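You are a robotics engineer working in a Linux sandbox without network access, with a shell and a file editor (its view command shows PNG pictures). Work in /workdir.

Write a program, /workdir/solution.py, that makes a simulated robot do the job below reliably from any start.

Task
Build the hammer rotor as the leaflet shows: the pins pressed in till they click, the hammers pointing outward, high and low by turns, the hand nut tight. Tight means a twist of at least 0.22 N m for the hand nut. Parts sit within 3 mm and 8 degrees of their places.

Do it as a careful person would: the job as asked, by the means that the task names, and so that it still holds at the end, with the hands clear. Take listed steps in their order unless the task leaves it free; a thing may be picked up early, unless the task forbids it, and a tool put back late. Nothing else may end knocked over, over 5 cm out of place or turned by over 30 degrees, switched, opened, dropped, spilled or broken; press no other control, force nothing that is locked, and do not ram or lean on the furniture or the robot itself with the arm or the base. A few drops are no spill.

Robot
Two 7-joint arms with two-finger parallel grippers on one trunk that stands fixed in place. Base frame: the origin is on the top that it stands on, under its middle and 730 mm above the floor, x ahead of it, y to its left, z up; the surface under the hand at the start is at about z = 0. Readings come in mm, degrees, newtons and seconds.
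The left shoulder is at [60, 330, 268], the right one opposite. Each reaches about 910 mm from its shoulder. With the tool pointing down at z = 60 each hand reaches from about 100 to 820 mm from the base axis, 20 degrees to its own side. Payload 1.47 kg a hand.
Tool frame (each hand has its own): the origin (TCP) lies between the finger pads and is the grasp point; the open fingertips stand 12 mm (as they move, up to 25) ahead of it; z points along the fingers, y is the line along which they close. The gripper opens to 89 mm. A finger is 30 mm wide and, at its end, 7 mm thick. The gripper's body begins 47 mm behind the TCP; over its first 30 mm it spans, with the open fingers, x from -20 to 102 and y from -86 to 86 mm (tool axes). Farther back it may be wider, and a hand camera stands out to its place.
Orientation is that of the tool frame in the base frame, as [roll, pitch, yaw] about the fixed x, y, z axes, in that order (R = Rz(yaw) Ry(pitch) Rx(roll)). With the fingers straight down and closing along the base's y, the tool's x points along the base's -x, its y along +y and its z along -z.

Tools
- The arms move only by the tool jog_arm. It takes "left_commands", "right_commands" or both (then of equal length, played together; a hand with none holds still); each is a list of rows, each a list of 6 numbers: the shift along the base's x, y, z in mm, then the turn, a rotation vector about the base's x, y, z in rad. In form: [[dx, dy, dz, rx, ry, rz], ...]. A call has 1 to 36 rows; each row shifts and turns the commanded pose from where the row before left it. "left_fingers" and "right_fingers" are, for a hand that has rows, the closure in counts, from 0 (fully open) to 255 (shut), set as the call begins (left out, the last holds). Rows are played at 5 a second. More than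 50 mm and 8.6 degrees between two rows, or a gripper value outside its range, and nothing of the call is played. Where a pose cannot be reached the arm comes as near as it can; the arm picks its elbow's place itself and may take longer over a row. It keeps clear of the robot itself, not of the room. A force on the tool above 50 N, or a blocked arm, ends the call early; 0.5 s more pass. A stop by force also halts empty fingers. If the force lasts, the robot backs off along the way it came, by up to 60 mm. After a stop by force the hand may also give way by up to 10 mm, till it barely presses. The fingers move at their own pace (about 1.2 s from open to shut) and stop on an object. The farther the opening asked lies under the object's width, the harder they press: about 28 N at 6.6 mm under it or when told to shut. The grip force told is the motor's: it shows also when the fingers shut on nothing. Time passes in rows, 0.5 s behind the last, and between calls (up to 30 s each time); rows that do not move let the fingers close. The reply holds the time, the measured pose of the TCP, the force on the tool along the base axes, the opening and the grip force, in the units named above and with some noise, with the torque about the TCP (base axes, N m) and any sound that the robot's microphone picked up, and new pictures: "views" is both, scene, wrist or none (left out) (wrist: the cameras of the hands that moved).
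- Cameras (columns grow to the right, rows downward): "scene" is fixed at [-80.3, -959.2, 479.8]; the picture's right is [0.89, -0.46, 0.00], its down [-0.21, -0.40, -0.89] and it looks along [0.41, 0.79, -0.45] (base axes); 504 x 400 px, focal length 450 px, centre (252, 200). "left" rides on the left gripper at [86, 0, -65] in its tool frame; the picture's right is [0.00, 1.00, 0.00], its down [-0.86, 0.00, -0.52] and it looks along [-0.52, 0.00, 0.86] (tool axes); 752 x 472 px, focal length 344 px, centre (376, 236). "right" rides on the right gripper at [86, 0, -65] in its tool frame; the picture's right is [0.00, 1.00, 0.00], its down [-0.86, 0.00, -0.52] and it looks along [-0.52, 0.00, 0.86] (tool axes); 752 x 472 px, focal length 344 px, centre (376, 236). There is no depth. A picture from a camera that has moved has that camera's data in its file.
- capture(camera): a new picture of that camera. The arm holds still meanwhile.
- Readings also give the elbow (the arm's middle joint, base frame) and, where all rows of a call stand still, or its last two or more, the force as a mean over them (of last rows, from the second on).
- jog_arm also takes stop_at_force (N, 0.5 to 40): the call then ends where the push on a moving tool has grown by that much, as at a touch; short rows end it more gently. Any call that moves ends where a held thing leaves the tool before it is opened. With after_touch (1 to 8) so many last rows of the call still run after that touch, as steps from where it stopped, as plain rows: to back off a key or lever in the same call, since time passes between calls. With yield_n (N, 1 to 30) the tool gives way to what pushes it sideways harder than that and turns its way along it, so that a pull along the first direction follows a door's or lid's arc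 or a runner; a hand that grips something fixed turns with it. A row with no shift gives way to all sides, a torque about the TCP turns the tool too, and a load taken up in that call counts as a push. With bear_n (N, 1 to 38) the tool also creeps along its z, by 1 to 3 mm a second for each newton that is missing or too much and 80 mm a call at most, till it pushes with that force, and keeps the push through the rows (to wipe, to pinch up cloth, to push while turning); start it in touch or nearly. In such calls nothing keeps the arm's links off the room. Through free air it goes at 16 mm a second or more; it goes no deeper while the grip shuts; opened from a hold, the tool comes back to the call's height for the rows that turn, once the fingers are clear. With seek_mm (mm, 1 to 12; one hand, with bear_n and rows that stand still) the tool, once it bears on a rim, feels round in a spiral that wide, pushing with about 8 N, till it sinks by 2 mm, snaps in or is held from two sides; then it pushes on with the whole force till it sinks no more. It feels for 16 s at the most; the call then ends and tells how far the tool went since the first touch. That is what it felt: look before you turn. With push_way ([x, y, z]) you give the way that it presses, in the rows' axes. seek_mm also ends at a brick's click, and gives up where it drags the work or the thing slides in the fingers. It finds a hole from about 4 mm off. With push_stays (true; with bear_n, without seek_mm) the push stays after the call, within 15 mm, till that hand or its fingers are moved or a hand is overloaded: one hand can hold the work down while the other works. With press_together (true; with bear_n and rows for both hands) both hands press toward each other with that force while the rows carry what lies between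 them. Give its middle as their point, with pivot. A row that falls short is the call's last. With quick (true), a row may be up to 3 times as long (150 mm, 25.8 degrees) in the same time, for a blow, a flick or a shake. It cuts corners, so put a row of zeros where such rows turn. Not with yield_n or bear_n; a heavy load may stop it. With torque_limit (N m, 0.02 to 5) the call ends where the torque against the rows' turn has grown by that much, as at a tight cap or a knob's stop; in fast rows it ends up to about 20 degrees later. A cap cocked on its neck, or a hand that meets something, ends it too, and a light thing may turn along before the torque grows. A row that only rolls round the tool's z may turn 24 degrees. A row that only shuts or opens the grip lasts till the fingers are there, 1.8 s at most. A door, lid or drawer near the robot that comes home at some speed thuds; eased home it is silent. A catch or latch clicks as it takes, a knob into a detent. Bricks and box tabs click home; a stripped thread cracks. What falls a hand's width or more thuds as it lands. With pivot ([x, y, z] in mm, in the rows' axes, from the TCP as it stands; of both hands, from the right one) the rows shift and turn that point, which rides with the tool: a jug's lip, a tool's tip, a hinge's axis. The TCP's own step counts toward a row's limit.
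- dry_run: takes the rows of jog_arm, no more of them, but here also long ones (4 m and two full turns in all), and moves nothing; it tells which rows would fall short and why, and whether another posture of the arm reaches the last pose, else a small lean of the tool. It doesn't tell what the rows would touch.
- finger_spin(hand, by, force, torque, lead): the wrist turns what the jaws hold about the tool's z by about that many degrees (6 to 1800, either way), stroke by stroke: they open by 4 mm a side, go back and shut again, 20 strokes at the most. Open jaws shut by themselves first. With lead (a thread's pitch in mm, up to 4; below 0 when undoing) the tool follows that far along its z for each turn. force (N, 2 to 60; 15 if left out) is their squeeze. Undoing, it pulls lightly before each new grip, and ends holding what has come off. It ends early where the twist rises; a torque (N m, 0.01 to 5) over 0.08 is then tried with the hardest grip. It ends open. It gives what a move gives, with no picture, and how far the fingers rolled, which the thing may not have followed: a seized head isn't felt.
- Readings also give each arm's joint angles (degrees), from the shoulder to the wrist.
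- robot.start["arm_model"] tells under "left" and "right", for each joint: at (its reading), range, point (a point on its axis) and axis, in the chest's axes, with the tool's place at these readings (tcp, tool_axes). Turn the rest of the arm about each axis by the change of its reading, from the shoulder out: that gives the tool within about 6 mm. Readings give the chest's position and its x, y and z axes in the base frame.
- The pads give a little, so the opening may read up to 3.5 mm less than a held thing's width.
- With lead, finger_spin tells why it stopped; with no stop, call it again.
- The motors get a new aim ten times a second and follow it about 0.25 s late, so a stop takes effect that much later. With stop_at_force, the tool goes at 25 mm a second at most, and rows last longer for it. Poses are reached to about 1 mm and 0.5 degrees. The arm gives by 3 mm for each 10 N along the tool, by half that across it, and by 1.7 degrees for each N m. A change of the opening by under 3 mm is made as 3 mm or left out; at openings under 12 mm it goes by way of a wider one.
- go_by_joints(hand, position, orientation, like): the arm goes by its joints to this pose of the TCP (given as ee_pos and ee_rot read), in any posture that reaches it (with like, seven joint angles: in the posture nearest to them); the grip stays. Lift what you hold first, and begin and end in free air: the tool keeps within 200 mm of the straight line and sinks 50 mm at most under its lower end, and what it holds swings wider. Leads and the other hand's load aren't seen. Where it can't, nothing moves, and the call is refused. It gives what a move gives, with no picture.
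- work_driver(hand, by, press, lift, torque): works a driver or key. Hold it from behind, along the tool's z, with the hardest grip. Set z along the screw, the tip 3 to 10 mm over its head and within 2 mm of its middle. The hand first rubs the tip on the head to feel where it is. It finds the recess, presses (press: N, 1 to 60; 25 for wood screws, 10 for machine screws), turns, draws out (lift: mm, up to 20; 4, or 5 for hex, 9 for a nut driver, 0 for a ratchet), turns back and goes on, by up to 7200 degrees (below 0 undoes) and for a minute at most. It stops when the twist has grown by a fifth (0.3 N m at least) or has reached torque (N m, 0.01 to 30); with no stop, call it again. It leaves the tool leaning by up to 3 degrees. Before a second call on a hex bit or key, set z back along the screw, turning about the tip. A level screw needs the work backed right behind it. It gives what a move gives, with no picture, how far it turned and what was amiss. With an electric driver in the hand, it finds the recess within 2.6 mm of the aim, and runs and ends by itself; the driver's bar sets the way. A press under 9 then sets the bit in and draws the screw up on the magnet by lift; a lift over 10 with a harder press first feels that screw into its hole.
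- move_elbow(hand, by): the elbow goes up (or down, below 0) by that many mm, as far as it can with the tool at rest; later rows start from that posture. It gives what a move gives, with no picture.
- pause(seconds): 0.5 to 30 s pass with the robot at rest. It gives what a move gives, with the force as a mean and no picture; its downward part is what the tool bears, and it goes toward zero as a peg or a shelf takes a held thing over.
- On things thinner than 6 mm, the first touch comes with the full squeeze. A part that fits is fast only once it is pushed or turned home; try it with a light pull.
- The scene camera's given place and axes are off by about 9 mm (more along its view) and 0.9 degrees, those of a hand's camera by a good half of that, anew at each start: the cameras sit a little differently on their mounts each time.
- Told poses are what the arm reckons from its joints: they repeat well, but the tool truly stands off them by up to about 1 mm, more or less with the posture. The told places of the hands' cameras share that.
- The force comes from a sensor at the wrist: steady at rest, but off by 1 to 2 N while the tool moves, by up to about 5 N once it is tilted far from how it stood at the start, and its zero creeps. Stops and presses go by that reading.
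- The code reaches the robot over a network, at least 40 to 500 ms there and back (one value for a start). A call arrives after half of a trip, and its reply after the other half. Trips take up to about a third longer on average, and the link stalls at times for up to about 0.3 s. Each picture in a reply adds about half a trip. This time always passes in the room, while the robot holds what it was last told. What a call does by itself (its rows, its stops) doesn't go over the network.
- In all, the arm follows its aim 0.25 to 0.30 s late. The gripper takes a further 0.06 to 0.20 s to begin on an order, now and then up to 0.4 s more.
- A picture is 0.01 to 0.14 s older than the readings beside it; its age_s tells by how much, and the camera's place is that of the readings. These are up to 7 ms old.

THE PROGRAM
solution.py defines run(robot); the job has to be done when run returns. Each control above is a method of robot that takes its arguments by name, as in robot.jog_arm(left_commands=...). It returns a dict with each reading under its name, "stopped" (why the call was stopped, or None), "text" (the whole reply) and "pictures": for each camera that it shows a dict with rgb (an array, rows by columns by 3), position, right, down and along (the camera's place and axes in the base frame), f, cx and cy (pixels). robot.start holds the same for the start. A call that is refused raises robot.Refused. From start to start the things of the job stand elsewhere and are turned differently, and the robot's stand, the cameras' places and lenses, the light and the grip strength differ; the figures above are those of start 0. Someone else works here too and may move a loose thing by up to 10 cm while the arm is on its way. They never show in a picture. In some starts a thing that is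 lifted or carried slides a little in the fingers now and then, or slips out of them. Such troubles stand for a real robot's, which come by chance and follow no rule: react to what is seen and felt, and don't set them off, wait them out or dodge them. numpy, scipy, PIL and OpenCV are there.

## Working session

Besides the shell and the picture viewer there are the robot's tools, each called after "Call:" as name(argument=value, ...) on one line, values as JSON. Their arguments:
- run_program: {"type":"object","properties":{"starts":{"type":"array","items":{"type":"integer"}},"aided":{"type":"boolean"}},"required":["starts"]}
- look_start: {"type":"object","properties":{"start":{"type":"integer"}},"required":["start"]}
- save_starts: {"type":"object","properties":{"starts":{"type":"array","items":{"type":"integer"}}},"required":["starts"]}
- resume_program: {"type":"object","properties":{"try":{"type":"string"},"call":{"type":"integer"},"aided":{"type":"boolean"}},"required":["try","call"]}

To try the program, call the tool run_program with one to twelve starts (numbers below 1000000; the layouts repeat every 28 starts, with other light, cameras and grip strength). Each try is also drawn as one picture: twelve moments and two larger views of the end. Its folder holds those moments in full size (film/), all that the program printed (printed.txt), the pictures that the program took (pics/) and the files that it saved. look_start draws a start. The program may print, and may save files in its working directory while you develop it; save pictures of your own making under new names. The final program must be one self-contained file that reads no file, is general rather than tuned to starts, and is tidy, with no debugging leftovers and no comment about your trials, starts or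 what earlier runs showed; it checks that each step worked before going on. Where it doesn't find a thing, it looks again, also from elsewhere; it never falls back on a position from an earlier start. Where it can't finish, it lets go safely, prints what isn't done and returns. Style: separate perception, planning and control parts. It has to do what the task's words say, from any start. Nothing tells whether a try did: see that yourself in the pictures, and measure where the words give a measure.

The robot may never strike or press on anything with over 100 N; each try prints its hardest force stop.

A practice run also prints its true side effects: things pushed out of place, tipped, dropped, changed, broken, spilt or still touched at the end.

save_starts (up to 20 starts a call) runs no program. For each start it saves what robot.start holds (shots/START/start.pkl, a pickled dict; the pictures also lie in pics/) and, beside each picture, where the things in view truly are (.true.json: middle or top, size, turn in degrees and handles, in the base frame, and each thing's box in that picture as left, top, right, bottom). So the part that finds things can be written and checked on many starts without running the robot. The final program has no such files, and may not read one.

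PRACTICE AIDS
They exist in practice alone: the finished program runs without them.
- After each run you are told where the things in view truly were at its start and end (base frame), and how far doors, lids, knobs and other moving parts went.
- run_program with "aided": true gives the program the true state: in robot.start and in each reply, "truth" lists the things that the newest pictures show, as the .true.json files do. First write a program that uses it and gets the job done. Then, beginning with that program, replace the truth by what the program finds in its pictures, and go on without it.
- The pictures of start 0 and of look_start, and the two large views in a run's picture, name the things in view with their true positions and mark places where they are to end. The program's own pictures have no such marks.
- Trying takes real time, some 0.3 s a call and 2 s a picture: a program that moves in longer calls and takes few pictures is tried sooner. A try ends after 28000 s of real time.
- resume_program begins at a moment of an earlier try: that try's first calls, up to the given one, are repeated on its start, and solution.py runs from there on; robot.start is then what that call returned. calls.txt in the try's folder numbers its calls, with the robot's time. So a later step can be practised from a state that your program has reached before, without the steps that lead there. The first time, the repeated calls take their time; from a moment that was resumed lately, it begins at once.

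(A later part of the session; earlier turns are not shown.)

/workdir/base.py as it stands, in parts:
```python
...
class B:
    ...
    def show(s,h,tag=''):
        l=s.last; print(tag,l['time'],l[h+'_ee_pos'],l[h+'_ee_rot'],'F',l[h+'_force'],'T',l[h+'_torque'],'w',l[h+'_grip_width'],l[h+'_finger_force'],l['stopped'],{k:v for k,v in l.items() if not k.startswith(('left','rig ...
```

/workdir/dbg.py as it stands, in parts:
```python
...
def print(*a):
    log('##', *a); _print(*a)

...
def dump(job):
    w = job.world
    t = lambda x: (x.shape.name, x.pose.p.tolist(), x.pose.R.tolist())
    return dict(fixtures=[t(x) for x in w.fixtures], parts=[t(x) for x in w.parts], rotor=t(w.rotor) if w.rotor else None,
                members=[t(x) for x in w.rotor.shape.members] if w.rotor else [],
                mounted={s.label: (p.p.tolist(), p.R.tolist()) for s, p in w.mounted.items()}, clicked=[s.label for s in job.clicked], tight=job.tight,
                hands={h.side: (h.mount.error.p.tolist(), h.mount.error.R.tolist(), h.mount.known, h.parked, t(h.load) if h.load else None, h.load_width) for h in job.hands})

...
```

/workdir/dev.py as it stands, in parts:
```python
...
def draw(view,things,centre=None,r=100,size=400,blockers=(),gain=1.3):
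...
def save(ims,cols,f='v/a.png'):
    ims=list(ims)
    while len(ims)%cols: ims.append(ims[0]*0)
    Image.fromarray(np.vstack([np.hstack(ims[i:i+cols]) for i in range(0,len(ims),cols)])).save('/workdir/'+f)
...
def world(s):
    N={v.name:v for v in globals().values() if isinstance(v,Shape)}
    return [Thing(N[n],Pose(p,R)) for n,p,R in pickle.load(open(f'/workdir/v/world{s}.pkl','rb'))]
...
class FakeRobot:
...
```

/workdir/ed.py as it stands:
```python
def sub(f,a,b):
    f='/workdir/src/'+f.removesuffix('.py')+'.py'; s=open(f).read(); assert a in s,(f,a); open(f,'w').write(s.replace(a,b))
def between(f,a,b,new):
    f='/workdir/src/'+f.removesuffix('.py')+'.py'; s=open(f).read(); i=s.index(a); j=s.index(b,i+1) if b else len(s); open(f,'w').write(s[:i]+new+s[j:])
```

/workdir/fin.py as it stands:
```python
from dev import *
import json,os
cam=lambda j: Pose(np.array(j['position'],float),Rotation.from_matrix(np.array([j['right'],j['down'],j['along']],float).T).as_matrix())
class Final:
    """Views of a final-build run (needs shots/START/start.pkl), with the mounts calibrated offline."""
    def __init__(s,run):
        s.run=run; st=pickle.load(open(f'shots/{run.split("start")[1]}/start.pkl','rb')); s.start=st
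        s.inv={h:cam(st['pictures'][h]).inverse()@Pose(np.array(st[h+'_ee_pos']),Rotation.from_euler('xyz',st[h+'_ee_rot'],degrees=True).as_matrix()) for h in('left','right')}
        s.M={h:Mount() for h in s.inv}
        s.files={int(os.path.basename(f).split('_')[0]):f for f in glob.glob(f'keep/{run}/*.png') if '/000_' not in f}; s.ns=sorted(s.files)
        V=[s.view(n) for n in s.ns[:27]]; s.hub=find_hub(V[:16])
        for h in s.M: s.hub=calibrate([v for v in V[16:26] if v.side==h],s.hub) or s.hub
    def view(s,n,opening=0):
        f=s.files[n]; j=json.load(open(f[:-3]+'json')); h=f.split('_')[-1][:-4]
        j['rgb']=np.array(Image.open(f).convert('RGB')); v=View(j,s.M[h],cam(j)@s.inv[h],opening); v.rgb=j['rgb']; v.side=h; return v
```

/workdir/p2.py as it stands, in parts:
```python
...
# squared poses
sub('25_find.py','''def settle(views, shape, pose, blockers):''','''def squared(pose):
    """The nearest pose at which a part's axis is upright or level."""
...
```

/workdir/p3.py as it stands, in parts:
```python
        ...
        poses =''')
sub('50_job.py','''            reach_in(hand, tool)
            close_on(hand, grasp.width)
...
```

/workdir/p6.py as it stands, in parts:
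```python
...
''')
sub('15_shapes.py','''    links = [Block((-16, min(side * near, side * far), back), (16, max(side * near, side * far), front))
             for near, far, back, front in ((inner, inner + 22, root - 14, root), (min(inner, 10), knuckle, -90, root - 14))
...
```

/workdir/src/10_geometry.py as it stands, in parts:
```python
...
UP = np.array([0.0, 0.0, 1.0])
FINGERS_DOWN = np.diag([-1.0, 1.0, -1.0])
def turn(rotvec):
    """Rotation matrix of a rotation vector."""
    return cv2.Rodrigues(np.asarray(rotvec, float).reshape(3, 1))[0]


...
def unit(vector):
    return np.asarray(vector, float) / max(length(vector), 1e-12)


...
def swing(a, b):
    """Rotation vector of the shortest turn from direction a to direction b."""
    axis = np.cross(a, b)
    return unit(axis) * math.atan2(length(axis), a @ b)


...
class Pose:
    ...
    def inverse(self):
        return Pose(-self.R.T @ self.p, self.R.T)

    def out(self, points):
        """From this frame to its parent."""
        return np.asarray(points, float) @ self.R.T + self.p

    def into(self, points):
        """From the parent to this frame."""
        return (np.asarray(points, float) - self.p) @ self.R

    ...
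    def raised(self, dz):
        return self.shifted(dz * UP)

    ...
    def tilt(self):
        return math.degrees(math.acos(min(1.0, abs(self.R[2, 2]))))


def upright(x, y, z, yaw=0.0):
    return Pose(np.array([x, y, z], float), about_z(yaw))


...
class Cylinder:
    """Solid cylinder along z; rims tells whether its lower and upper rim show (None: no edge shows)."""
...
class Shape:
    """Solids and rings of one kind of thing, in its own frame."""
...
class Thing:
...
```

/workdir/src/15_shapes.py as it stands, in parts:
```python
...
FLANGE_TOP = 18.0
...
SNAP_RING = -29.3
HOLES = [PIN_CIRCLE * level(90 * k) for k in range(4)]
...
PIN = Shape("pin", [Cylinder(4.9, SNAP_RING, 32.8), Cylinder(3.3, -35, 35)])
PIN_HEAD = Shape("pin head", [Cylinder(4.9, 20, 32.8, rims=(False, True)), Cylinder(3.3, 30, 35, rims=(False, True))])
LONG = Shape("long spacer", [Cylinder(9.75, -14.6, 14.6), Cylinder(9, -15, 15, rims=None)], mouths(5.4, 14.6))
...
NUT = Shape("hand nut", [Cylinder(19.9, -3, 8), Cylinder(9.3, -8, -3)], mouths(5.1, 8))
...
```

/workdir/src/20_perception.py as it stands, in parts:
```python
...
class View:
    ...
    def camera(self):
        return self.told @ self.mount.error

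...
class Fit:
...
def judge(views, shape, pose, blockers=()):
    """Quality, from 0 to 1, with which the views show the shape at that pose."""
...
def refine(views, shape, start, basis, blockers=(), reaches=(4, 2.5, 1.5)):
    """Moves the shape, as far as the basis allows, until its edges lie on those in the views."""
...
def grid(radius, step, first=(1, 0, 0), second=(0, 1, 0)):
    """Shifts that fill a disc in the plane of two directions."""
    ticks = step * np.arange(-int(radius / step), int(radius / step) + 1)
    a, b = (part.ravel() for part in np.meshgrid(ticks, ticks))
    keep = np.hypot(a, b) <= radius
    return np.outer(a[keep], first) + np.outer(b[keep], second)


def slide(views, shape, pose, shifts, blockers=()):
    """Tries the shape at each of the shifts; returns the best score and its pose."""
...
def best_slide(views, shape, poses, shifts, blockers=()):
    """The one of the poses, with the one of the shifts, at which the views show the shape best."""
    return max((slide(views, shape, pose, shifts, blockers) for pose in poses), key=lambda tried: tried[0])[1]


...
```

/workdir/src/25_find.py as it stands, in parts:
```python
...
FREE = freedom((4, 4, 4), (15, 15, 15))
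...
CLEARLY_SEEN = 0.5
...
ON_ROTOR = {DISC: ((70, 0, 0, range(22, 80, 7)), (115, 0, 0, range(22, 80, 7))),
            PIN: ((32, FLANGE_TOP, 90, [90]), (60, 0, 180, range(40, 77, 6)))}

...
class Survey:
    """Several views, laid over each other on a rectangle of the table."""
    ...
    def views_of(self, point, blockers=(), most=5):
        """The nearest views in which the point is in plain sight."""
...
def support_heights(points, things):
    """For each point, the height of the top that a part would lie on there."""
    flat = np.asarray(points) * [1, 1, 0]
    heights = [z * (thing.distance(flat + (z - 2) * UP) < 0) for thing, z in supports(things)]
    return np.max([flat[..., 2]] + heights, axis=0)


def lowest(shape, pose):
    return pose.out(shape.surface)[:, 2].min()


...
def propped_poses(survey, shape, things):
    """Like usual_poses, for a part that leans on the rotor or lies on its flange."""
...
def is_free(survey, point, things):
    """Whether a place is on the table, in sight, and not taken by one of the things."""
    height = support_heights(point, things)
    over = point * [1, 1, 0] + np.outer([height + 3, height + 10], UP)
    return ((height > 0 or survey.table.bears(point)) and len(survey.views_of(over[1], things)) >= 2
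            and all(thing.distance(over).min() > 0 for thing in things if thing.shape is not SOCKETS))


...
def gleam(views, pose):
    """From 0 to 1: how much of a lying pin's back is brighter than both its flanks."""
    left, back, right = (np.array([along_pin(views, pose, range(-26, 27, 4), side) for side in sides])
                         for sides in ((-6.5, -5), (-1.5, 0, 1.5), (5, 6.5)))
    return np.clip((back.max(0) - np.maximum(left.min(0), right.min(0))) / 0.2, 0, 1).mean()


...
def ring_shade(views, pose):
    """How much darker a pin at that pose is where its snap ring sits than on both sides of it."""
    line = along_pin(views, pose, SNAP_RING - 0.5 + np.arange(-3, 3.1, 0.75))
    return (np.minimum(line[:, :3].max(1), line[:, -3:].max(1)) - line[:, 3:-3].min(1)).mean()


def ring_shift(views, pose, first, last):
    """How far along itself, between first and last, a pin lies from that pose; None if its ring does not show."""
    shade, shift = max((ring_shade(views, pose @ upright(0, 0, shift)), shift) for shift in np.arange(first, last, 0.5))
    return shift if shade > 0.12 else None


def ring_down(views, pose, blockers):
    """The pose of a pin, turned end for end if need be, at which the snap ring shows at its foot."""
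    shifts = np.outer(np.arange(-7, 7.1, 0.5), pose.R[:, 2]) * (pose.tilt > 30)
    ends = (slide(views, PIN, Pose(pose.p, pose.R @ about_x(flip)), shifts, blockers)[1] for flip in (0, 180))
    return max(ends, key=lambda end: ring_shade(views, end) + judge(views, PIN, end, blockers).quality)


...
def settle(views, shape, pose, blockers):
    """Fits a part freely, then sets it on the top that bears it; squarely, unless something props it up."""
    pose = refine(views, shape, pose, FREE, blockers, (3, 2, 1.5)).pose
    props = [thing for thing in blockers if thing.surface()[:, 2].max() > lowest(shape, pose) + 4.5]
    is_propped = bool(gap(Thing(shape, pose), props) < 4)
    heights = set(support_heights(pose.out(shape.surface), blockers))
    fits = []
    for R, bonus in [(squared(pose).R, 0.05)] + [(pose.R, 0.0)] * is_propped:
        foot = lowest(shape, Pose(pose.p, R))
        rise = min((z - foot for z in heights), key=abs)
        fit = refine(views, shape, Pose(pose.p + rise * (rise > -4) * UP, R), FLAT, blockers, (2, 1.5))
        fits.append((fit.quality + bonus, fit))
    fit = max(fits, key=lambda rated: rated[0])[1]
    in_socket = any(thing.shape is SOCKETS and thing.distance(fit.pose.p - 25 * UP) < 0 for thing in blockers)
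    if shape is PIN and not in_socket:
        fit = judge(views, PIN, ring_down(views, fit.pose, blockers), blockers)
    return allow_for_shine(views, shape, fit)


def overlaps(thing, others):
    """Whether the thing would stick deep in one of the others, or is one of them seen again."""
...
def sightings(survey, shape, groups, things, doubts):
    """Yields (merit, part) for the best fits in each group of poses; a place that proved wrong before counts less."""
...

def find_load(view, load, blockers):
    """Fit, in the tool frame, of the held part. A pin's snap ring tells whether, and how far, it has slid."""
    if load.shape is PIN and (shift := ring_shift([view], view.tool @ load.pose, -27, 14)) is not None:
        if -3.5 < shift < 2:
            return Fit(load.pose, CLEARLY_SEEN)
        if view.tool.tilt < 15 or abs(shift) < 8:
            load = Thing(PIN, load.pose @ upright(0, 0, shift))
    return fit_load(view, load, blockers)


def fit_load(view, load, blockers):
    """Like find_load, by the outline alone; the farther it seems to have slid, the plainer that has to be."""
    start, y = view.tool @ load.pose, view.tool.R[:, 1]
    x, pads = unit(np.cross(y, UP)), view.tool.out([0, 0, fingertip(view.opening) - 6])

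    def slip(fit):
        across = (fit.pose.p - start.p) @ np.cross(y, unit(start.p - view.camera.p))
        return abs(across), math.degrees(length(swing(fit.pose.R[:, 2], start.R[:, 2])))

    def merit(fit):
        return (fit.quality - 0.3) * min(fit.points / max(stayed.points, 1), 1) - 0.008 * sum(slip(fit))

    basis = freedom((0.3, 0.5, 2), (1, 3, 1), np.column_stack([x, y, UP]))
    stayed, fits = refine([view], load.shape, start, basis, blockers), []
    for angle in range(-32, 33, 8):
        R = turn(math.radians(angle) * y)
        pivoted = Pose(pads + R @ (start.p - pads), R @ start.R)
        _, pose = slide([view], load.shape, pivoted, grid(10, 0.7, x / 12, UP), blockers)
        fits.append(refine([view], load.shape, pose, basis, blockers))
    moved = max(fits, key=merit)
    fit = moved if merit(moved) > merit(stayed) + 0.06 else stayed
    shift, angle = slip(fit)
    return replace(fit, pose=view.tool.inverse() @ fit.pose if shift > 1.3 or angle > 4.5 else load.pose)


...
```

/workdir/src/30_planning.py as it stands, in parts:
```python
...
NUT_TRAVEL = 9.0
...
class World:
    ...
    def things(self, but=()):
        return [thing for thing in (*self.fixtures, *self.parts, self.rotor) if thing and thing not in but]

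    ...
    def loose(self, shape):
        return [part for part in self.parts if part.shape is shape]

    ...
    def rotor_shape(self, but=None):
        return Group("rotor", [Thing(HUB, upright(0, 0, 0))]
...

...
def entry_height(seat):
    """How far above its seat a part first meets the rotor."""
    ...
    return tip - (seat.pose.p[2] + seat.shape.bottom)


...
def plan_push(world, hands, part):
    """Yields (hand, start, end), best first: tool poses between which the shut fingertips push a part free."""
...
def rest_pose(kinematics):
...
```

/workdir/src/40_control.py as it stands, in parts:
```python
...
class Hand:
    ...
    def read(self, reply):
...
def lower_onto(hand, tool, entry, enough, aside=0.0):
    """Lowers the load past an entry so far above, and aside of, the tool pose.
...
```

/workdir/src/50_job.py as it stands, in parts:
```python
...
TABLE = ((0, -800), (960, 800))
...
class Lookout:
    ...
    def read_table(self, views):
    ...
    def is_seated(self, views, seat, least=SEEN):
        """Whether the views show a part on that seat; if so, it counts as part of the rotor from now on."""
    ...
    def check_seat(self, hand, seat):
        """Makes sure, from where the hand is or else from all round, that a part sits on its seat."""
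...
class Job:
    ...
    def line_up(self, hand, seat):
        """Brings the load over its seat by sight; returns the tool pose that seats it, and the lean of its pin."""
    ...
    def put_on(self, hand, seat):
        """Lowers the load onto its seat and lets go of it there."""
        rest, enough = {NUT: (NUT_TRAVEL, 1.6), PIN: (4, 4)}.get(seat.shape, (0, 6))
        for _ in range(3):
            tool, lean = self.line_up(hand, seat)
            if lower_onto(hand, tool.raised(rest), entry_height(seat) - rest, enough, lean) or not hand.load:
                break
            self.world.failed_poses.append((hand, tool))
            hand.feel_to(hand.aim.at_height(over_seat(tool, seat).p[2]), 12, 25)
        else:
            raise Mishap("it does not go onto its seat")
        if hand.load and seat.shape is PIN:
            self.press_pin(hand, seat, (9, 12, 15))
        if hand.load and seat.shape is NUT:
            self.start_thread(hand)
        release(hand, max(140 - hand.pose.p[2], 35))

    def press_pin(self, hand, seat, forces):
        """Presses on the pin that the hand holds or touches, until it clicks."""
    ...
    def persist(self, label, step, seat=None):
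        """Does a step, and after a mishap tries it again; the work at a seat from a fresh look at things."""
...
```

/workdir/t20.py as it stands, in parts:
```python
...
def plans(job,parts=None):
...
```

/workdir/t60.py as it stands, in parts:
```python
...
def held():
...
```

```bash
cd /workdir && sed -n '/^def swing/,/^$/p;/^def turned/,/^$/p' src/10_geometry.py; cat > e.py <<'E'
from ed import *
sub('15_shapes.py','PIN_HEAD = ','''PIN_CAP = Shape("pin cap", [Cylinder(4.9, 31, 32.8, rims=(False, True)), Cylinder(3.3, 33, 35, rims=(False, True))])
PIN_HEAD = ''')
between('25_find.py','def find_load(','def fit_load(','''def find_load(view, load, blockers):
    """Fit, in the tool frame, of the held part. A pin's snap ring tells whether it has moved in the fingers."""
    pose = view.tool @ load.pose
    if load.shape is PIN and (shift := ring_shift([view], pose, -27, 14)) is not None:
        if -3.5 < shift < 2:
            return Fit(load.pose, CLEARLY_SEEN)
        if view.tool.tilt < 15 or abs(shift) < 8:
            load = Thing(PIN, view.tool.inverse() @ moved_pin(view, pose, shift))
    return fit_load(view, load, blockers)


def moved_pin(view, pose, shift):
    """Pose of a held pin whose ring seems shifted along it: its head tells how far it slid; the rest is a tilt."""
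    axis, eye = pose.R[:, 2], view.camera.p
    shifts = np.array([along * axis + aside * view.tool.R[:, 1] for aside in np.arange(-1.2, 1.3, 0.3)
                       for along in np.arange(min(shift, 0) - 1.5, max(shift, 0) + 1.5, 0.3)])
    slid = pose @ upright(0, 0, pose.into(best_slide([view], PIN_CAP, [pose], shifts).p)[2])
    head, ring, sight = slid.out(PIN.top * UP), slid.out(SNAP_RING * UP), pose.out((SNAP_RING + shift) * UP) - eye
    R = turn(swing(axis, unit(head - eye - sight * ((ring - eye) @ axis) / (sight @ axis))))
    return Pose(head + R @ (slid.p - head), R @ slid.R)


''')
sub('25_find.py','''            PIN: ((32, FLANGE_TOP, 90, [90]), (60, 0, 180, range(40, 77, 6)))}''','''            PIN: ((32, FLANGE_TOP, 90, range(20, 161, 7)), (32, FLANGE_TOP, 180, range(13, 42, 7)),
                  (60, 0, 180, range(40, 77, 6)))}''')
E
PYTHONPATH=. python3 e.py; cat > t61.py <<'E'
from t60 import *
ims=[]
for d,v in held():
    st=v.load.pose; ring=ring_shift([v],st,-27,14)
    if d['shallow']>4: st=st@upright(0,0,d['shallow'])
    elif -3.5<ring<2: continue
    f=find_load(v,Thing(PIN,v.tool.inverse()@st),[v.hub]); p=v.tool@f.pose; e=v.load.pose.inverse()@p
    print(d['run'][-3:],d['n'],'shallow',d['shallow'],'foot',v.tool.into(p.out(-35*UP))-v.tool.into(v.load.pose.out(-35*UP)),'tilt %.1f q%.2f'%(e.tilt,f.quality))
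    if not d['shallow']: ims.append(draw(v,[Thing(PIN,p)],p.p,110,440,gain=2))
save(ims,4)
E
python3 t61.py
cat > t62.py <<'E'
from fin import *
from t20 import plans
F=Final('037_start347'); job=Job(FakeRobot(F.start)); w=job.world
for h in job.hands: h.aim=h.pose=rest_pose(h.kinematics)
w.rotor=Thing(w.rotor_shape(),F.hub); job.lookout.read_table([F.view(n) for n in F.ns[:16]])
V=[F.view(n) for n in F.ns if n>189][:25]
for s in job.seats[:4]: print(job.lookout.is_seated(V[:3],s))
t=time.time(); job.lookout.read_table(V[3:]); P=w.loose(PIN); print(time.time()-t,[(p.pose.p,p.pose.R[:,2]) for p in P],plans(job,P))
save([draw(v,P,w.rotor.pose.p+40*UP,90,400,blockers=[w.rotor]) for v in V[:6]],3,'v/b.png')
E
python3 t62.py
```

```text
def swing(a, b):
    """Rotation vector of the shortest turn from direction a to direction b."""
    axis = np.cross(a, b)
    return unit(axis) * math.atan2(length(axis), a @ b)

def turned(pose, centre, angle):
    """The pose after a turn about the upright through centre."""
    return upright(*centre, angle) @ pose.shifted(-centre)

282 116 shallow 0 foot [-0.   0.  18.5] tilt 0.0 q0.70
292 101 shallow 13.3 foot [ 1.43 -0.02  0.09] tilt 1.2 q0.58
292 116 shallow 5.7 foot [ 0.65 -0.   -0.1 ] tilt 0.5 q0.57
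292 133 shallow 12.7 foot [ 1.03 -0.01 -0.21] tilt 0.8 q0.54
292 148 shallow 19.4 foot [ 0.39 -0.    0.5 ] tilt 0.3 q0.66
293 101 shallow 4.3 foot [ 0.88 -0.   -0.01] tilt 0.7 q0.51
293 117 shallow 4.9 foot [ 0.22 -0.   -0.2 ] tilt 0.2 q0.60
293 132 shallow 20.8 foot [0.39 0.   0.1 ] tilt 0.3 q0.68
293 147 shallow 7.0 foot [ 1.51 -0.01 -0.12] tilt 1.2 q0.58
294 101 shallow 15.5 foot [ 0.2 -0.   0.2] tilt 0.2 q0.56
294 116 shallow 15.0 foot [-0.2  0.  -1.2] tilt 0.2 q0.60
294 131 shallow 4.2 foot [ 0.65 -0.01 -0.1 ] tilt 0.5 q0.57
295 98 shallow 10.0 foot [1.67 0.07 0.08] tilt 1.4 q0.54
295 113 shallow 18.4 foot [ 0.4   0.02 -0.  ] tilt 0.3 q0.67
295 131 shallow 5.0 foot [ 0.44  0.01 -0.1 ] tilt 0.4 q0.60
295 146 shallow 7.3 foot [0.44 0.01 0.1 ] tilt 0.4 q0.59
296 98 shallow 12.0 foot [ 0.65 -0.05 -0.4 ] tilt 0.5 q0.63
296 113 shallow 9.5 foot [ 0.45 -0.03 -0.1 ] tilt 0.4 q0.58
296 145 shallow 5.0 foot [ 0.69 -0.05 -0.4 ] tilt 0.6 q0.61
297 131 shallow 18.4 foot [0.38 0.01 0.5 ] tilt 0.3 q0.66
297 146 shallow 21.1 foot [1.29 0.03 0.29] tilt 1.1 q0.61
298 101 shallow 16.1 foot [ 0.57  0.03 -0.  ] tilt 0.5 q0.63
298 116 shallow 20.5 foot [ 0.75  0.04 -0.2 ] tilt 0.6 q0.69
298 131 shallow 11.2 foot [ 0.6   0.03 -0.1 ] tilt 0.5 q0.61
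298 146 shallow 8.5 foot [0.41 0.02 0.4 ] tilt 0.3 q0.56
299 101 shallow 10.9 foot [0.41 0.   0.5 ] tilt 0.3 q0.56
299 131 shallow 21.0 foot [-0.19 -0.    0.3 ] tilt 0.2 q0.64
299 146 shallow 13.2 foot [ 1.    0.01 -0.21] tilt 0.8 q0.56
309 117 shallow 0 foot [ 4.44 -0.11  0.06] tilt 3.6 q0.49
332 117 shallow 0 foot [3.28 0.12 0.12] tilt 2.7 q0.48
347 178 shallow 0 foot [ 5.1  -0.11 -0.39] tilt 4.2 q0.58
True
True
True
False
51.94079637527466 [] long  [403, 282, 10] T90 Rr35 1s
```

View /workdir/v/a.png

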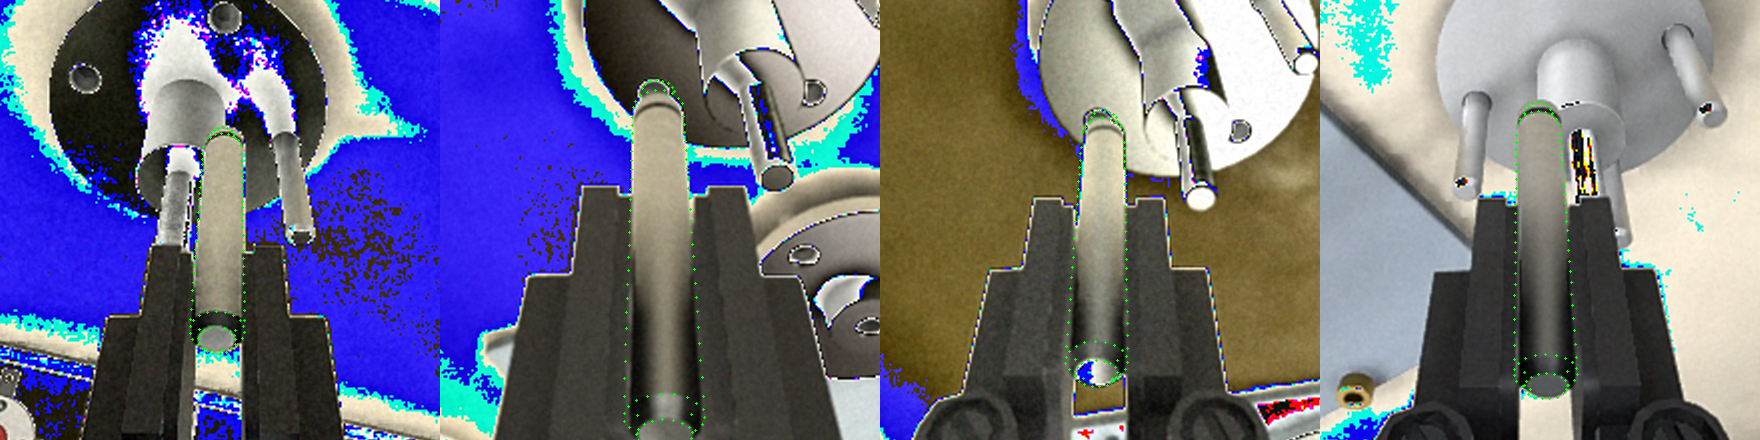

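```bash
cd /workdir && cat > t63.py <<'E'
from t60 import *
S=np.arange(-27,14,0.5); A=[]
for d,v in held():
    st=v.load.pose; sh=np.array([ring_shade([v],st@upright(0,0,s)) for s in S])
    true={('282',116):-18.5,('347',178):-7}.get((d['run'][-3:],d['n']),-0.5)
    A.append((sh[abs(S-true)<2.6].max(),sh[S>true+4].max(),sh[S<true-4].max(),v.tool.tilt))
A=np.array(A)
for m in (A[:,3]<15,A[:,3]>15):
  for k,name in enumerate(('ring','body','background')): print(name,np.percentile(A[m,k],[0,2,10,50,90,98,100]))
print(np.sort(A[:,0]/A[:,2])[:8])
E
python3 t63.py
```

```text
ring [0.25 0.28 0.4  0.55 0.75 0.83 0.88]
body [0.   0.01 0.01 0.02 0.03 0.03 0.04]
background [-0.01  0.    0.    0.01  0.05  0.34  0.58]
ring [0.8  0.8  0.82 0.89 1.   1.02 1.03]
body [0.02 0.02 0.02 0.04 0.05 0.05 0.06]
background [0.02 0.02 0.03 0.12 0.47 0.54 0.55]
[-891.   -840.    -98.78    0.74    0.94    1.12    1.75    1.82]
```

```bash
cd /workdir && cat > e.py <<'E'
from ed import *
between('25_find.py','def ring_shift(','def ring_down(','''def ring_shift(views, pose, first, last):
    """How far along itself, between first and last, a pin lies from that pose; None if its ring does not show.

    The ring is the first dark band from the head on; what shows beyond the foot, such as a hole, may be darker.
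    """
    shifts = np.arange(first, last, 0.5)
    shades = np.array([ring_shade(views, pose @ upright(0, 0, shift)) for shift in shifts])
    dark = shifts[shades > max(0.12, 0.4 * shades.max())]
    return shifts[np.argmax(shades * (shifts > dark.max() - 3))] if len(dark) else None


''')
E
PYTHONPATH=. python3 e.py; sed -i 's/gain=2)/gain=1.6)/' t61.py; python3 t61.py | tail -4;  python3 t60.py | tr '|' '\n' | awk '{print $7}' | sort -n | uniq -c | tr '\n' ' '
cat >> t62.py <<'E'
S=Survey(V[3:],*TABLE); things=w.things()
for g in propped_poses(S,PIN,things):
    print(g[0].p,g[0].R[:,2],is_free(S,g[0].p,things),judge(S.views_of(g[0].p,things),PIN,g[0],things).quality,[(round(m,2),t.pose.p,round(t.pose.tilt),overlaps(t,things)) for m,t in sightings(S,PIN,[g],things,[])])
print(w.rotor.pose.out(HOLES))
E
python3 t62.py
```

```text
299 101 shallow 10.9 foot [0.41 0.   0.5 ] tilt 0.3 q0.56
299 131 shallow 21.0 foot [0.75 0.   0.3 ] tilt 0.6 q0.65
299 146 shallow 13.2 foot [ 1.    0.01 -0.21] tilt 0.8 q0.56
347 178 shallow 0 foot [ 5.1  -0.11 -0.39] tilt 4.2 q0.58
      1 -18.5       1 -7.0       7 -2.5      18 -2.0      32 -1.5      32 -1.0      31 -0.5       1       25 0.0       3 0.5       4 1.0       1 1.5 True
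True
True
False
52.48308181762695 [] long  [403, 282, 10] T90 Rr35 1s
[355.58 -48.74  52.3 ] [-0.33 -0.09  0.94] True 0.2677328118641729 [(0.36, array([355.17, -48.85,  52.03]), 20, True)]
[373.35 -78.07  37.03] [-0.65  0.58  0.48] True 0.27894723501933283 []
[366.86 -82.81  36.65] [-0.47  0.73  0.5 ] True 0.4513257923443059 []
[ 344.77 -104.14   52.  ] [-0.32  0.06  0.95] False 0.2566907563307021 []
[370.92 -76.49  23.38] [-0.42  0.91  0.01] True 0.2761005428692727 []
[302.93 -85.    52.41] [ 0.21 -0.05  0.98] False 0.25067174465354736 []
[[ 349.18  -52.82    0.  ]
 [ 298.99  -84.59    0.  ]
 [ 330.76 -134.78    0.  ]
 [ 380.95 -103.01    0.  ]]
```

```bash
cd /workdir && python3 - <<'E'
s=open('t62.py').read()
s=s[:s.index('t=time.time()')]+'''w.parts=[p for p in w.parts if p.shape is not PIN]
S=Survey(V[3:],*TABLE); things=w.things()
ax=unit(np.array([-0.47,0.73,0.5])); g=Pose(np.array([366.86,-82.81,36.65]),turn(swing(UP,ax))); views=S.views_of(g.p,things)
sc,p=slide(views,PIN,g,grid(2.6,1.25)); print(sc,slide(views,PIN,g,grid(2.6,1.25),things)[0])
r=refine(views,PIN,p,FREE,things,(3,2,1.5)); print(r.pose.p,r.pose.R[:,2],r.quality,r.points,gleam(views,r.pose),lowest(PIN,r.pose))
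f=settle(views,PIN,p,things); print(f.pose.p,f.pose.R[:,2],f.quality,f.points,gleam(views,f.pose))
P=[Thing(PIN,r.pose)]; w.parts+=P; print(plans(job,P), overlaps(P[0],things), len(list(itertools.islice(plan_push(w,job.hands,P[0]),3))))
save([draw(v,Q,w.rotor.pose.p+40*UP,80,300,blockers=[w.rotor]) for Q in (P,[Thing(PIN,f.pose)]) for v in views],5)
'''
open('t64.py','w').write(s)
E
python3 t64.py; cat t20.py | head -30
```

```text
True
True
True
False
0.37750986397984515 0.4685952438498443
[366.87 -82.79  35.67] [-0.48  0.69  0.55] 0.5087581769205495 425 0.409089 13.880824103249978
[367.78 -84.5   35.67] [-0.56  0.83 -0.  ] 0.25669768 416 0.3814732
pin [367, -83, 36] T56 None 3s True 3
from dev import *
import pickle
def plans(job,parts=None):
    w=job.world; out=[]
    for p in parts or w.parts:
        seats=[s for s in job.seats if s.shape is p.shape]; seat=([s for s in seats if s not in w.mounted] or seats)[0]; t=time.time()
        r=next(plan_fetch(w,job.hands,p,seat),None); k='D'
        if r is None: r=next(plan_restage(w,job.hands,p),None); k='R'
        if r and k=='R': k+='' if releases(p.shape,r[1].inhand,r[1].width)[0].stands else 'lie'
        if not r or k!='D' or p.pose.tilt>45 or time.time()-t>3: out.append('%s %s T%d %s %.0fs'%(p.shape.name[:5],p.pose.p.round().astype(int).tolist(),p.pose.tilt,r and k+r[0].side[0]+'%d'%r[1].tool.tilt,time.time()-t))
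    return '; '.join(out)
if __name__=='__main__':
  for run in sys.argv[1:]:
    R=pickle.load(open(f'runs/{run}/rec.pkl','rb'))['rec']
    ns=[r['n'] for r in R if r['tag']=='view']; ds=[r['n'] for r in R if r['tag'] in('dropped','recover')]
    d=ds[0] if ds and '25' not in run else 0
    V=list(loadrun(run,[n for n in ns if n>d][:19 if d else 16]).values())
    job=loadjob(run,d or 86); job.world.parts=[]; job.world.fixtures=job.world.body; job.lookout.read_table(V)
    print(run,job.world.rotor.pose.p,len(job.world.parts),plans(job))
```

View /workdir/v/a.png

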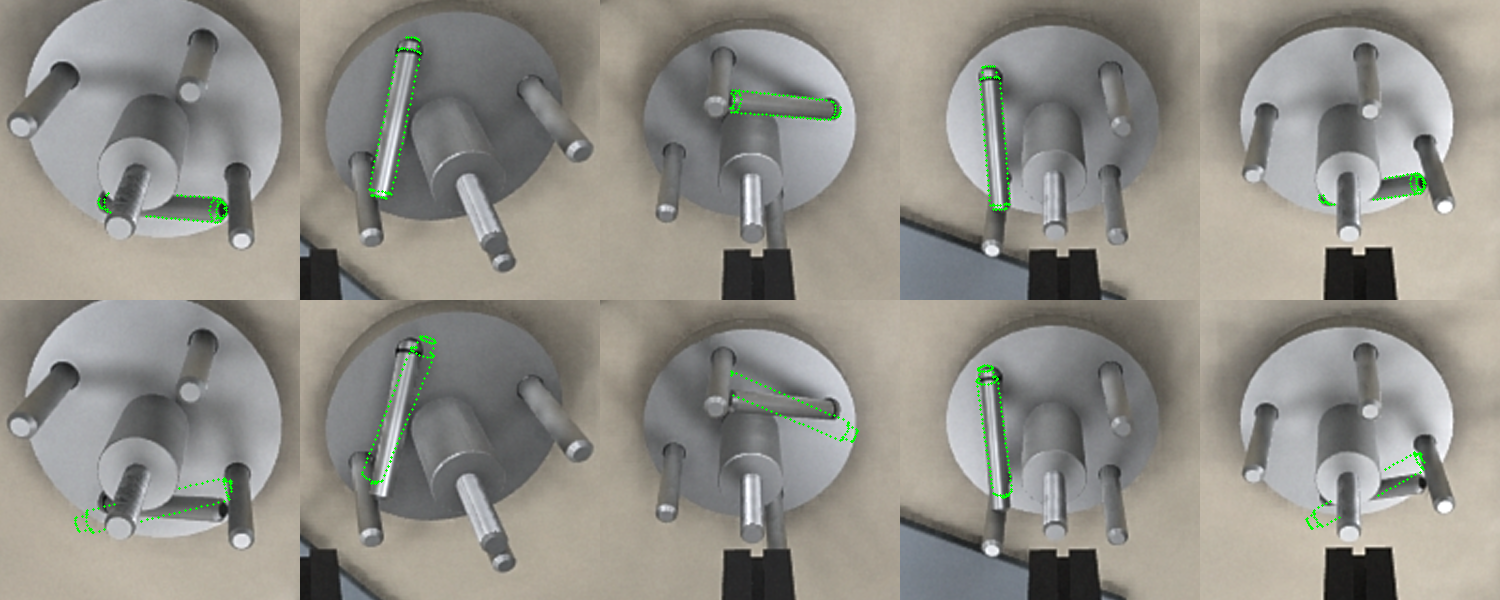

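```bash
cd /workdir && for d in runs/02[4-8]_* runs/03[2-5]_*; do [ -f $d/log.txt ] && echo -n "${d:5:3}/${d: -3}:$(grep -c "'bear_n': 9" $d/log.txt),$(grep -c "'bear_n': 12" $d/log.txt),$(grep -c "'bear_n': 15" $d/log.txt),$(grep -c "'bear_n': 18" $d/log.txt) "; done; echo; cat mk.py; sed -n '/^def dump/,/^_REC/p' dbg.py; sed -n 1,30p full3.py
```

```text
024/142:4,1,0,0 024/150:4,0,0,0 024/152:4,0,0,0 024/153:4,0,0,0 024/154:4,0,0,0 024/155:4,0,0,0 024/156:3,0,0,0 024/157:4,1,0,0 024/158:4,0,0,0 024/159:4,0,0,0 024/160:4,0,0,0 024/165:4,0,0,0 025/160:2,0,0,1 025/196:3,0,0,1 025/197:3,1,0,1 025/199:3,0,0,1 025/200:1,0,0,0 025/201:3,0,0,1 025/217:2,0,0,1 025/218:3,1,1,1 025/219:2,0,0,1 025/220:2,0,0,1 025/222:3,0,0,1 025/223:2,0,0,1 026/280:4,0,0,0 026/281:4,0,0,0 026/282:4,0,0,0 026/283:4,0,0,0 026/284:4,1,0,0 026/285:3,0,0,0 026/286:4,0,0,0 026/287:4,0,0,0 026/288:2,0,0,0 026/289:3,0,0,0 026/290:4,0,0,0 026/291:4,0,0,0 027/282:0,0,0,0 028/292:4,0,0,0 028/293:4,0,0,0 028/294:3,0,0,1 028/295:4,0,0,0 028/296:3,0,0,0 028/297:4,0,0,0 028/298:4,0,0,0 028/299:4,0,0,0 032/300:4,0,0,0 032/301:3,0,0,0 032/302:3,0,0,0 032/303:1,0,0,0 032/304:4,0,0,0 032/305:4,0,0,0 032/306:3,0,0,0 032/307:4,0,0,0 032/308:3,0,0,0 032/309:3,0,0,0 032/310:2,0,0,0 032/311:2,0,0,0 034/313:2,0,0,0 035/324:3,0,0,0 035/325:3,0,0,0 035/326:2,0,0,0 035/327:4,1,0,0 035/328:4,0,0,0 035/329:3,0,0,0 035/330:4,0,0,0 035/331:2,0,0,0 035/332:3,0,0,0 035/333:3,0,0,0 035/334:3,0,0,0 035/335:4,0,0,0 
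"""mk.py final | mk.py exp.py [run_folder call]  -> solution.py"""
import sys,glob,pickle
s=''.join(open(f).read() for f in sorted(glob.glob('/workdir/src/*.py')))
if sys.argv[1]!='final':
    st=arm=None; off=0
    if len(sys.argv)>2:
        R=pickle.load(open(glob.glob(f'/workdir/runs/{sys.argv[2]}*')[0]+'/rec.pkl','rb')); off=int(sys.argv[3])
        r=[r for r in R['rec'] if r['n']<=off][-1]; st=r['state']; print('state',r['n'],r['tag']); arm=R['start']['arm_model']
        s=s.replace('robot.start["arm_model"]','ARM_MODEL')
    s+=open('/workdir/dbg.py').read()+'\nSTATE = %r\nARM_MODEL = %r\nOFFSET = %d\n'%(st,arm,off)+open(sys.argv[1]).read()
open('/workdir/solution.py','w').write(s); compile(s,'s','exec')
def dump(job):
    w = job.world
    t = lambda x: (x.shape.name, x.pose.p.tolist(), x.pose.R.tolist())
    return dict(fixtures=[t(x) for x in w.fixtures], parts=[t(x) for x in w.parts], rotor=t(w.rotor) if w.rotor else None,
                members=[t(x) for x in w.rotor.shape.members] if w.rotor else [],
                mounted={s.label: (p.p.tolist(), p.R.tolist()) for s, p in w.mounted.items()}, clicked=[s.label for s in job.clicked], tight=job.tight,
                hands={h.side: (h.mount.error.p.tolist(), h.mount.error.R.tolist(), h.mount.known, h.parked, t(h.load) if h.load else None, h.load_width) for h in job.hands})

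class _Bare:
    def is_bare(self, p, r): return 150 < p[0] < 620

def restore(job, d):
    w = job.world
    P = lambda p, R: Pose(np.array(p), np.array(R))
    t = lambda x: Thing(_SHAPES[x[0]], P(*x[1:]))
    w.fixtures, w.parts = [t(x) for x in d['fixtures']], [t(x) for x in d['parts']]
    S = {s.label: s for s in job.seats}
    w.mounted = {S[k]: P(*v) for k, v in d['mounted'].items()}
    w.rotor = Thing(w.rotor_shape(), P(*d['rotor'][1:])) if d['rotor'] else None
    w.table = _Bare()
    job.clicked, job.tight = {S[k] for k in d['clicked']}, d['tight']
    for h in job.hands:
        p, R, k, parked, load, h.load_width = d['hands'][h.side]
        h.mount.error, h.mount.known, h.parked, h.load = P(p, R), k, parked, t(load) if load else None

_REC = []
def main(job):
    import random
    rnd = random.Random(int(abs(job.hands[0].pose.p.sum() * 10) + job.hands[0].robot.start['pictures']['scene']['rgb'][::40, ::40].sum()))
    W = {PIN: 3, LONG: 1, SHORT: 1, HAMMER: 1, DISC: 1.5, WASHER: 3, NUT: 3}
    drops = rnd.choices(job.seats, [W[s.shape] for s in job.seats], k=4)
    soft = []
    line_up, play, press_pin = Job.line_up, Hand.play, Job.press_pin
    armed = []
    def lu(self, hand, seat):
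        if seat in drops:
            drops.remove(seat); armed.append(seat)
        return line_up(self, hand, seat)
    def pl(self, poses, opening=None, **k):
        if armed and self.load and len(poses) > 3:
            seat = armed.pop(); n = rnd.randrange(1, len(poses) - 2)
            if not play(self, poses[:n]): return False
            play(self, poses[n:n + 3], self.opening + 8); self.load = None
            log('## dropped', seat.label, n, len(poses), poses[n].p.round(), 'rotor', job.world.rotor.pose.p.round())
            raise Mishap('injected')
        return play(self, poses, opening, **k)
    def pp(self, hand, seat, forces):
        if seat in soft and not hand.heard_click:
            soft.remove(seat); log('## not pressed', seat.label); return
        press_pin(self, hand, seat, forces)
    Job.line_up, Hand.play, Job.press_pin = lu, pl, pp
    try:
        job.build(); print('built')
    except Mishap as m:
        print(m, job.undone())
    job.clear_hands()
```

```bash
cd /workdir && cat > e.py <<'E'
from ed import *
sub('50_job.py','''        """Lowers the load onto its seat and lets go of it there."""
        rest, enough = {NUT: (NUT_TRAVEL, 1.6), PIN: (4, 4)}.get(seat.shape, (0, 6))
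        for _ in range(3):
            tool, lean = self.line_up(hand, seat)
            if lower_onto(hand, tool.raised(rest), entry_height(seat) - rest, enough, lean) or not hand.load:
                break
''','''        """Lowers the load onto its seat and lets go of it there; a pin that does not click is first lined up anew."""
        rest, enough = {NUT: (NUT_TRAVEL, 1.6), PIN: (4, 4)}.get(seat.shape, (0, 6))
        for tries_left in (2, 1, 0):
            tool, lean = self.line_up(hand, seat)
            is_on = lower_onto(hand, tool.raised(rest), entry_height(seat) - rest, enough, lean)
            if is_on and seat.shape is PIN and (hand.load or hand.heard_click):
                self.press_pin(hand, seat, (9, 12, 15))
                is_on = seat in self.clicked or not tries_left
            if is_on or not hand.load:
                break
''')
sub('50_job.py','''        if hand.load and seat.shape is PIN:
            self.press_pin(hand, seat, (9, 12, 15))
''','')
sub('25_find.py','''    heights = set(support_heights(pose.out(shape.surface), blockers))
    fits = []
''','''    heights, fits = set(support_heights(pose.out(shape.surface), blockers)), []
    if shape is PIN and FLANGE_TOP in heights and 10 < pose.tilt < 80:
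        heights.add(FLANGE_TOP - HOLE_DIP)
''')
sub('25_find.py','''                  (60, 0, 180, range(40, 77, 6)))}
''','''                  (60, 0, 180, range(40, 77, 6)))}
# How far the foot of a leaning pin may dip into a hole of the flange.
HOLE_DIP = 2.7
''')
E
PYTHONPATH=. python3 e.py; python3 - <<'E'
s=open('/workdir/t62.py').read()
s=s[:s.index('S=Survey')].replace('from t20 import plans','from t34 import plans,dump')+'''
for h in job.hands: h.mount=F.M[h.side]; h.parked=h.side=='right'
a=dump(job); w.parts=[p for p in w.parts if p.shape is not PIN]; h=job.hands[1]; h.load=Thing(PIN,Pose(np.array([0,0,32.04]),FINGERS_DOWN)); h.load_width=10
pickle.dump(dict(start={k:v for k,v in F.start.items() if k!='pictures'},rec=[dict(n=146,tag='holding',state=dump(job)),dict(n=158,tag='x',state=a)]),open('runs/037_start347/rec.pkl','wb'))
'''
open('/workdir/t62.py','w').write(s)
E
python3 t62.py; cat > p8.py <<'E'
def main(job):
    try:
        for seat in job.seats[:4]:
            for hand in job.hands:
                if hand.load and seat not in job.world.mounted:
                    job.put_on(hand, seat); job.lookout.check_seat(hand, seat)
            if seat in job.world.mounted and seat is not job.seats[3]: job.clicked.add(seat)
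            job.persist(seat.label, job.fill, seat)
        print('pins done')
    except Mishap as m:
        print(m)
E
python3 mk.py p8.py 037_start347 146
```

```text
True
True
True
False
49.64600968360901 [(array([366.3 , -82.04,  36.59]), array([-0.48,  0.7 ,  0.53]))] pin [366, -82, 37] T57 None 3s
state 146 holding
```

Call:
resume_program(try="037_start347", call=146)

```text
start 347: the program ran to its end; ended at 287 s after 10 calls; force stops 0; side effects: none; picture: runs/039_start347/film.png
truly, at the start (base frame, mm): rotor hub middle [340.0, -94.0, 53.0], turned -13.0 degrees; short spacer middle [69.0, 81.0, 5.0], turned -77.0 degrees; mill hammer middle [256.0, -384.0, 19.0], turned 8.0 degrees; long spacer middle [320.0, 241.0, 23.0], turned 143.0 degrees; long spacer middle [402.0, 281.0, 10.0], turned 175.0 degrees; mill hammer middle [265.0, -439.0, 19.0], turned 6.0 degrees; short spacer middle [233.0, 115.0, 13.0], turned 33.0 degrees; short spacer middle [289.0, 156.0, 13.0], turned 82.0 degrees; mill hammer middle [273.0, -495.0, 19.0], turned 7.0 degrees; long spacer middle [519.0, 27.0, 23.0], turned 70.0 degrees; long spacer middle [482.0, 209.0, 23.0], turned 102.0 degrees; mill hammer middle [281.0, -550.0, 19.0], turned 10.0 degrees; short spacer middle [184.0, 89.0, 5.0], turned -161.0 degrees; rotor disc middle [385.0, -343.0, 20.0], turned -52.0 degrees; rotor washer middle [388.0, -520.0, 17.0], turned -82.0 degrees; hammer pin middle [450.0, 220.0, 43.0], turned -86.0 degrees
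truly, at the end (base frame, mm): rotor hub middle [340.0, -94.0, 53.0], turned -13.0 degrees; short spacer middle [69.0, 81.0, 5.0], turned -77.0 degrees; mill hammer middle [256.0, -384.0, 19.0], turned 8.0 degrees; long spacer middle [320.0, 240.0, 23.0], turned 143.0 degrees; long spacer middle [402.0, 281.0, 10.0], turned 175.0 degrees; mill hammer middle [265.0, -439.0, 19.0], turned 6.0 degrees; short spacer middle [232.0, 114.0, 13.0], turned 32.0 degrees; short spacer middle [288.0, 156.0, 13.0], turned 82.0 degrees; mill hammer middle [273.0, -495.0, 19.0], turned 7.0 degrees; long spacer middle [518.0, 26.0, 23.0], turned 70.0 degrees; long spacer middle [482.0, 208.0, 23.0], turned 102.0 degrees; mill hammer middle [281.0, -550.0, 19.0], turned 10.0 degrees; short spacer middle [184.0, 89.0, 5.0], turned -161.0 degrees; rotor disc middle [385.0, -343.0, 20.0], turned -52.0 degrees; rotor washer middle [388.0, -520.0, 17.0], turned -82.0 degrees; hammer pin middle [331.0, -135.0, 42.0], turned -150.0 degrees
pins done
```

```bash
cd /workdir && ./lg 039_start347 | cut -c1-200; python3 mk.py p8.py 037_start347 158
```

```text
== mark 146 done pin 1 wall246
== mark 146 done pin 2 wall246
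== mark 146 done pin 3 wall246
148 t269 {left 11} [380.7 -102.9 190.6] [179.9 -0.4 -32.6] F [-0.5 -0.9 0.0] T [0.14 -0.07 0.01] w 10.0 27.8 ez536  | 
149 t270 {left 1 views: wrist} [380.9 -102.9 190.4] [179.9 -0.3 -32.6] F [-0.3 -0.8 -0.1] T [0.12 -0.03 0.01] w 10.0 28.0 ez536  | 
  # load [ 2.5 -0.1 -0.3] [ 0.1  4.2 -0. ] q0.57 n101 
  # track rotor [-0.5 -0.1  0. ] [ 0.   0.  -0.4] q0.63 n434 
150 t275 {left 21 stop_at_force: 6} [381.0 -102.5 89.2] [-179.8 3.9 -33.1] F [-0.5 -0.9 -0.1] T [0.13 -0.08 -0.01] w 10.0 28.0 ez506  | 
151 t276 {left 5 stop_at_force: 7} [380.1 -103.5 81.0] [-179.9 3.9 -33.1] F [-1.1 -1.3 2.6] T [0.08 -0.04 0.0] w 10.0 27.5 ez504  | 
152 t278 {left 8 stop_at_force: 7} [380.1 -103.6 77.2] [180.0 4.1 -33.1] F [-0.6 -1.4 1.2] T [0.1 -0.06 0.0] w 10.0 27.7 ez502 STOP | stopped in row 6 (left hand): asked force
  # lowered True [-0.1 -0.3  0.4] entry 8.0 lean [0. 0. 0.]
153 t283 {left 22 bear_n: 9 push_way: [0 0 -1]} [381.1 -104.3 72.6] [179.9 3.9 -33.1] F [-1.7 0.9 9.1] T [0.21 -0.03 -0.06] w 9.5 27.8 ez500  | heard: snap
154 t285 {left 1 f198} [381.2 -104.2 72.5] [179.9 4.0 -33.1] F [-0.3 -0.7 0.4] T [0.1 -0.05 -0.01] w 19.6 0.0 ez500  | 
155 t286 {left 5} [384.7 -106.2 135.2] [179.9 3.9 -33.1] F [-0.3 -0.8 0.6] T [0.12 -0.05 -0.01] w 19.6 0.0 ez516  | 
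156 t287 {left 1 views: wrist} [384.7 -105.7 134.5] [179.9 4.0 -33.1] F [-0.4 -0.7 0.3] T [0.1 -0.06 -0.01] w 19.6 0.1 ez516  | 
  # track rotor [ 0.1 -0.3  0. ] [ 0.   0.  -0.8] q0.65 n329 
  # seated pin -90 [ 0.6  0.6 -0.1] [0.6 1.6 0. ] q0.66 n82
== mark 156 done pin 4 wall277
## pins done
== mark 156 end wall277
maxrss 116
state 158 x
```

Call:
resume_program(try="037_start347", call=158)

```text
start 347: the program ran to its end; ended at 297 s after 0 calls; force stops 0; side effects: none; picture: runs/040_start347/film.png
truly, at the start (base frame, mm): rotor hub middle [340.0, -94.0, 53.0], turned -13.0 degrees; short spacer middle [69.0, 81.0, 5.0], turned -77.0 degrees; mill hammer middle [256.0, -384.0, 19.0], turned 8.0 degrees; long spacer middle [320.0, 241.0, 23.0], turned 143.0 degrees; long spacer middle [402.0, 281.0, 10.0], turned 175.0 degrees; mill hammer middle [265.0, -439.0, 19.0], turned 6.0 degrees; short spacer middle [233.0, 115.0, 13.0], turned 33.0 degrees; short spacer middle [289.0, 156.0, 13.0], turned 82.0 degrees; mill hammer middle [273.0, -495.0, 19.0], turned 7.0 degrees; long spacer middle [519.0, 27.0, 23.0], turned 70.0 degrees; long spacer middle [482.0, 209.0, 23.0], turned 102.0 degrees; mill hammer middle [281.0, -550.0, 19.0], turned 10.0 degrees; short spacer middle [184.0, 89.0, 5.0], turned -161.0 degrees; rotor disc middle [385.0, -343.0, 20.0], turned -52.0 degrees; rotor washer middle [388.0, -520.0, 17.0], turned -82.0 degrees; hammer pin middle [450.0, 220.0, 43.0], turned -86.0 degrees
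truly, at the end (base frame, mm): rotor hub middle [340.0, -94.0, 53.0], turned -13.0 degrees; short spacer middle [69.0, 81.0, 5.0], turned -77.0 degrees; mill hammer middle [256.0, -384.0, 19.0], turned 8.0 degrees; long spacer middle [320.0, 240.0, 23.0], turned 143.0 degrees; long spacer middle [402.0, 281.0, 10.0], turned 175.0 degrees; mill hammer middle [265.0, -439.0, 19.0], turned 6.0 degrees; short spacer middle [232.0, 114.0, 13.0], turned 32.0 degrees; short spacer middle [288.0, 156.0, 13.0], turned 82.0 degrees; mill hammer middle [273.0, -495.0, 19.0], turned 7.0 degrees; long spacer middle [518.0, 26.0, 23.0], turned 70.0 degrees; long spacer middle [482.0, 208.0, 23.0], turned 102.0 degrees; mill hammer middle [281.0, -550.0, 19.0], turned 10.0 degrees; short spacer middle [184.0, 89.0, 5.0], turned -161.0 degrees; rotor disc middle [385.0, -343.0, 20.0], turned -52.0 degrees; rotor washer middle [388.0, -520.0, 17.0], turned -82.0 degrees; hammer pin middle [331.0, -135.0, 42.0], turned -150.0 degrees
Traceback (most recent call last):
  File "solution.py", line 2758, in run
    main(job)
    ~~~~^^^^^
  File "solution.py", line 2775, in main
    job.persist(seat.label, job.fill, seat)
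    ~~~~~~~~~~~^^^^^^^^^^^^^^^^^^^^^^^^^^^^
  File "solution.py", line 2713, in g
    r = f(*a, **k)
  File "solution.py", line 2604, in persist
    return step(seat) if seat else step()
           ~~~~^^^^^^
  File "solution.py", line 2503, in fill
    hand = self.fetch(seat)
  File "solution.py", line 2713, in g
    r = f(*a, **k)
  File "solution.py", line 2439, in fetch
    if any(map(self.push_free, parts)):
       ~~~^^^^^^^^^^^^^^^^^^^^^^^^^^^^
  File "solution.py", line 2713, in g
    r = f(*a, **k)
  File "solution.py", line 2387, in push_free
    for hand, start, end in itertools.islice(plan_push(self.world, self.hands, part), 8):
                            ~~~~~~~~~~~~~~~~^^^^^^^^^^^^^^^^^^^^^^^^^^^^^^^^^^^^^^^^^^^^
  File "solution.py", line 1823, in plan_push
    for (room, bearing), lean, yaw in itertools.product(ways_out(world, part), leans, (0, 90, 180, 270)):
                                      ~~~~~~~~~~~~~~~~~^^^^^^^^^^^^^^^^^^^^^^^^^^^^^^^^^^^^^^^^^^^^^^^^^
  File "solution.py", line 1810, in ways_out
    and (support_heights(poses[-1].p, world.fixtures) > 0 or world.table.bears(poses[-1].p))):
                                                             ^^^^^^^^^^^^^^^^^
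AttributeError: '_Bare' object has no attribute 'bears'
```

```bash
cd /workdir && sed -i 's/^    def is_bare(self, p, r): return 150 < p\[0\] < 620/&\n    def bears(self, p): return 0 < p[0] < 700/' dbg.py && python3 mk.py p8.py 037_start347 158
```

```text
state 158 x
```

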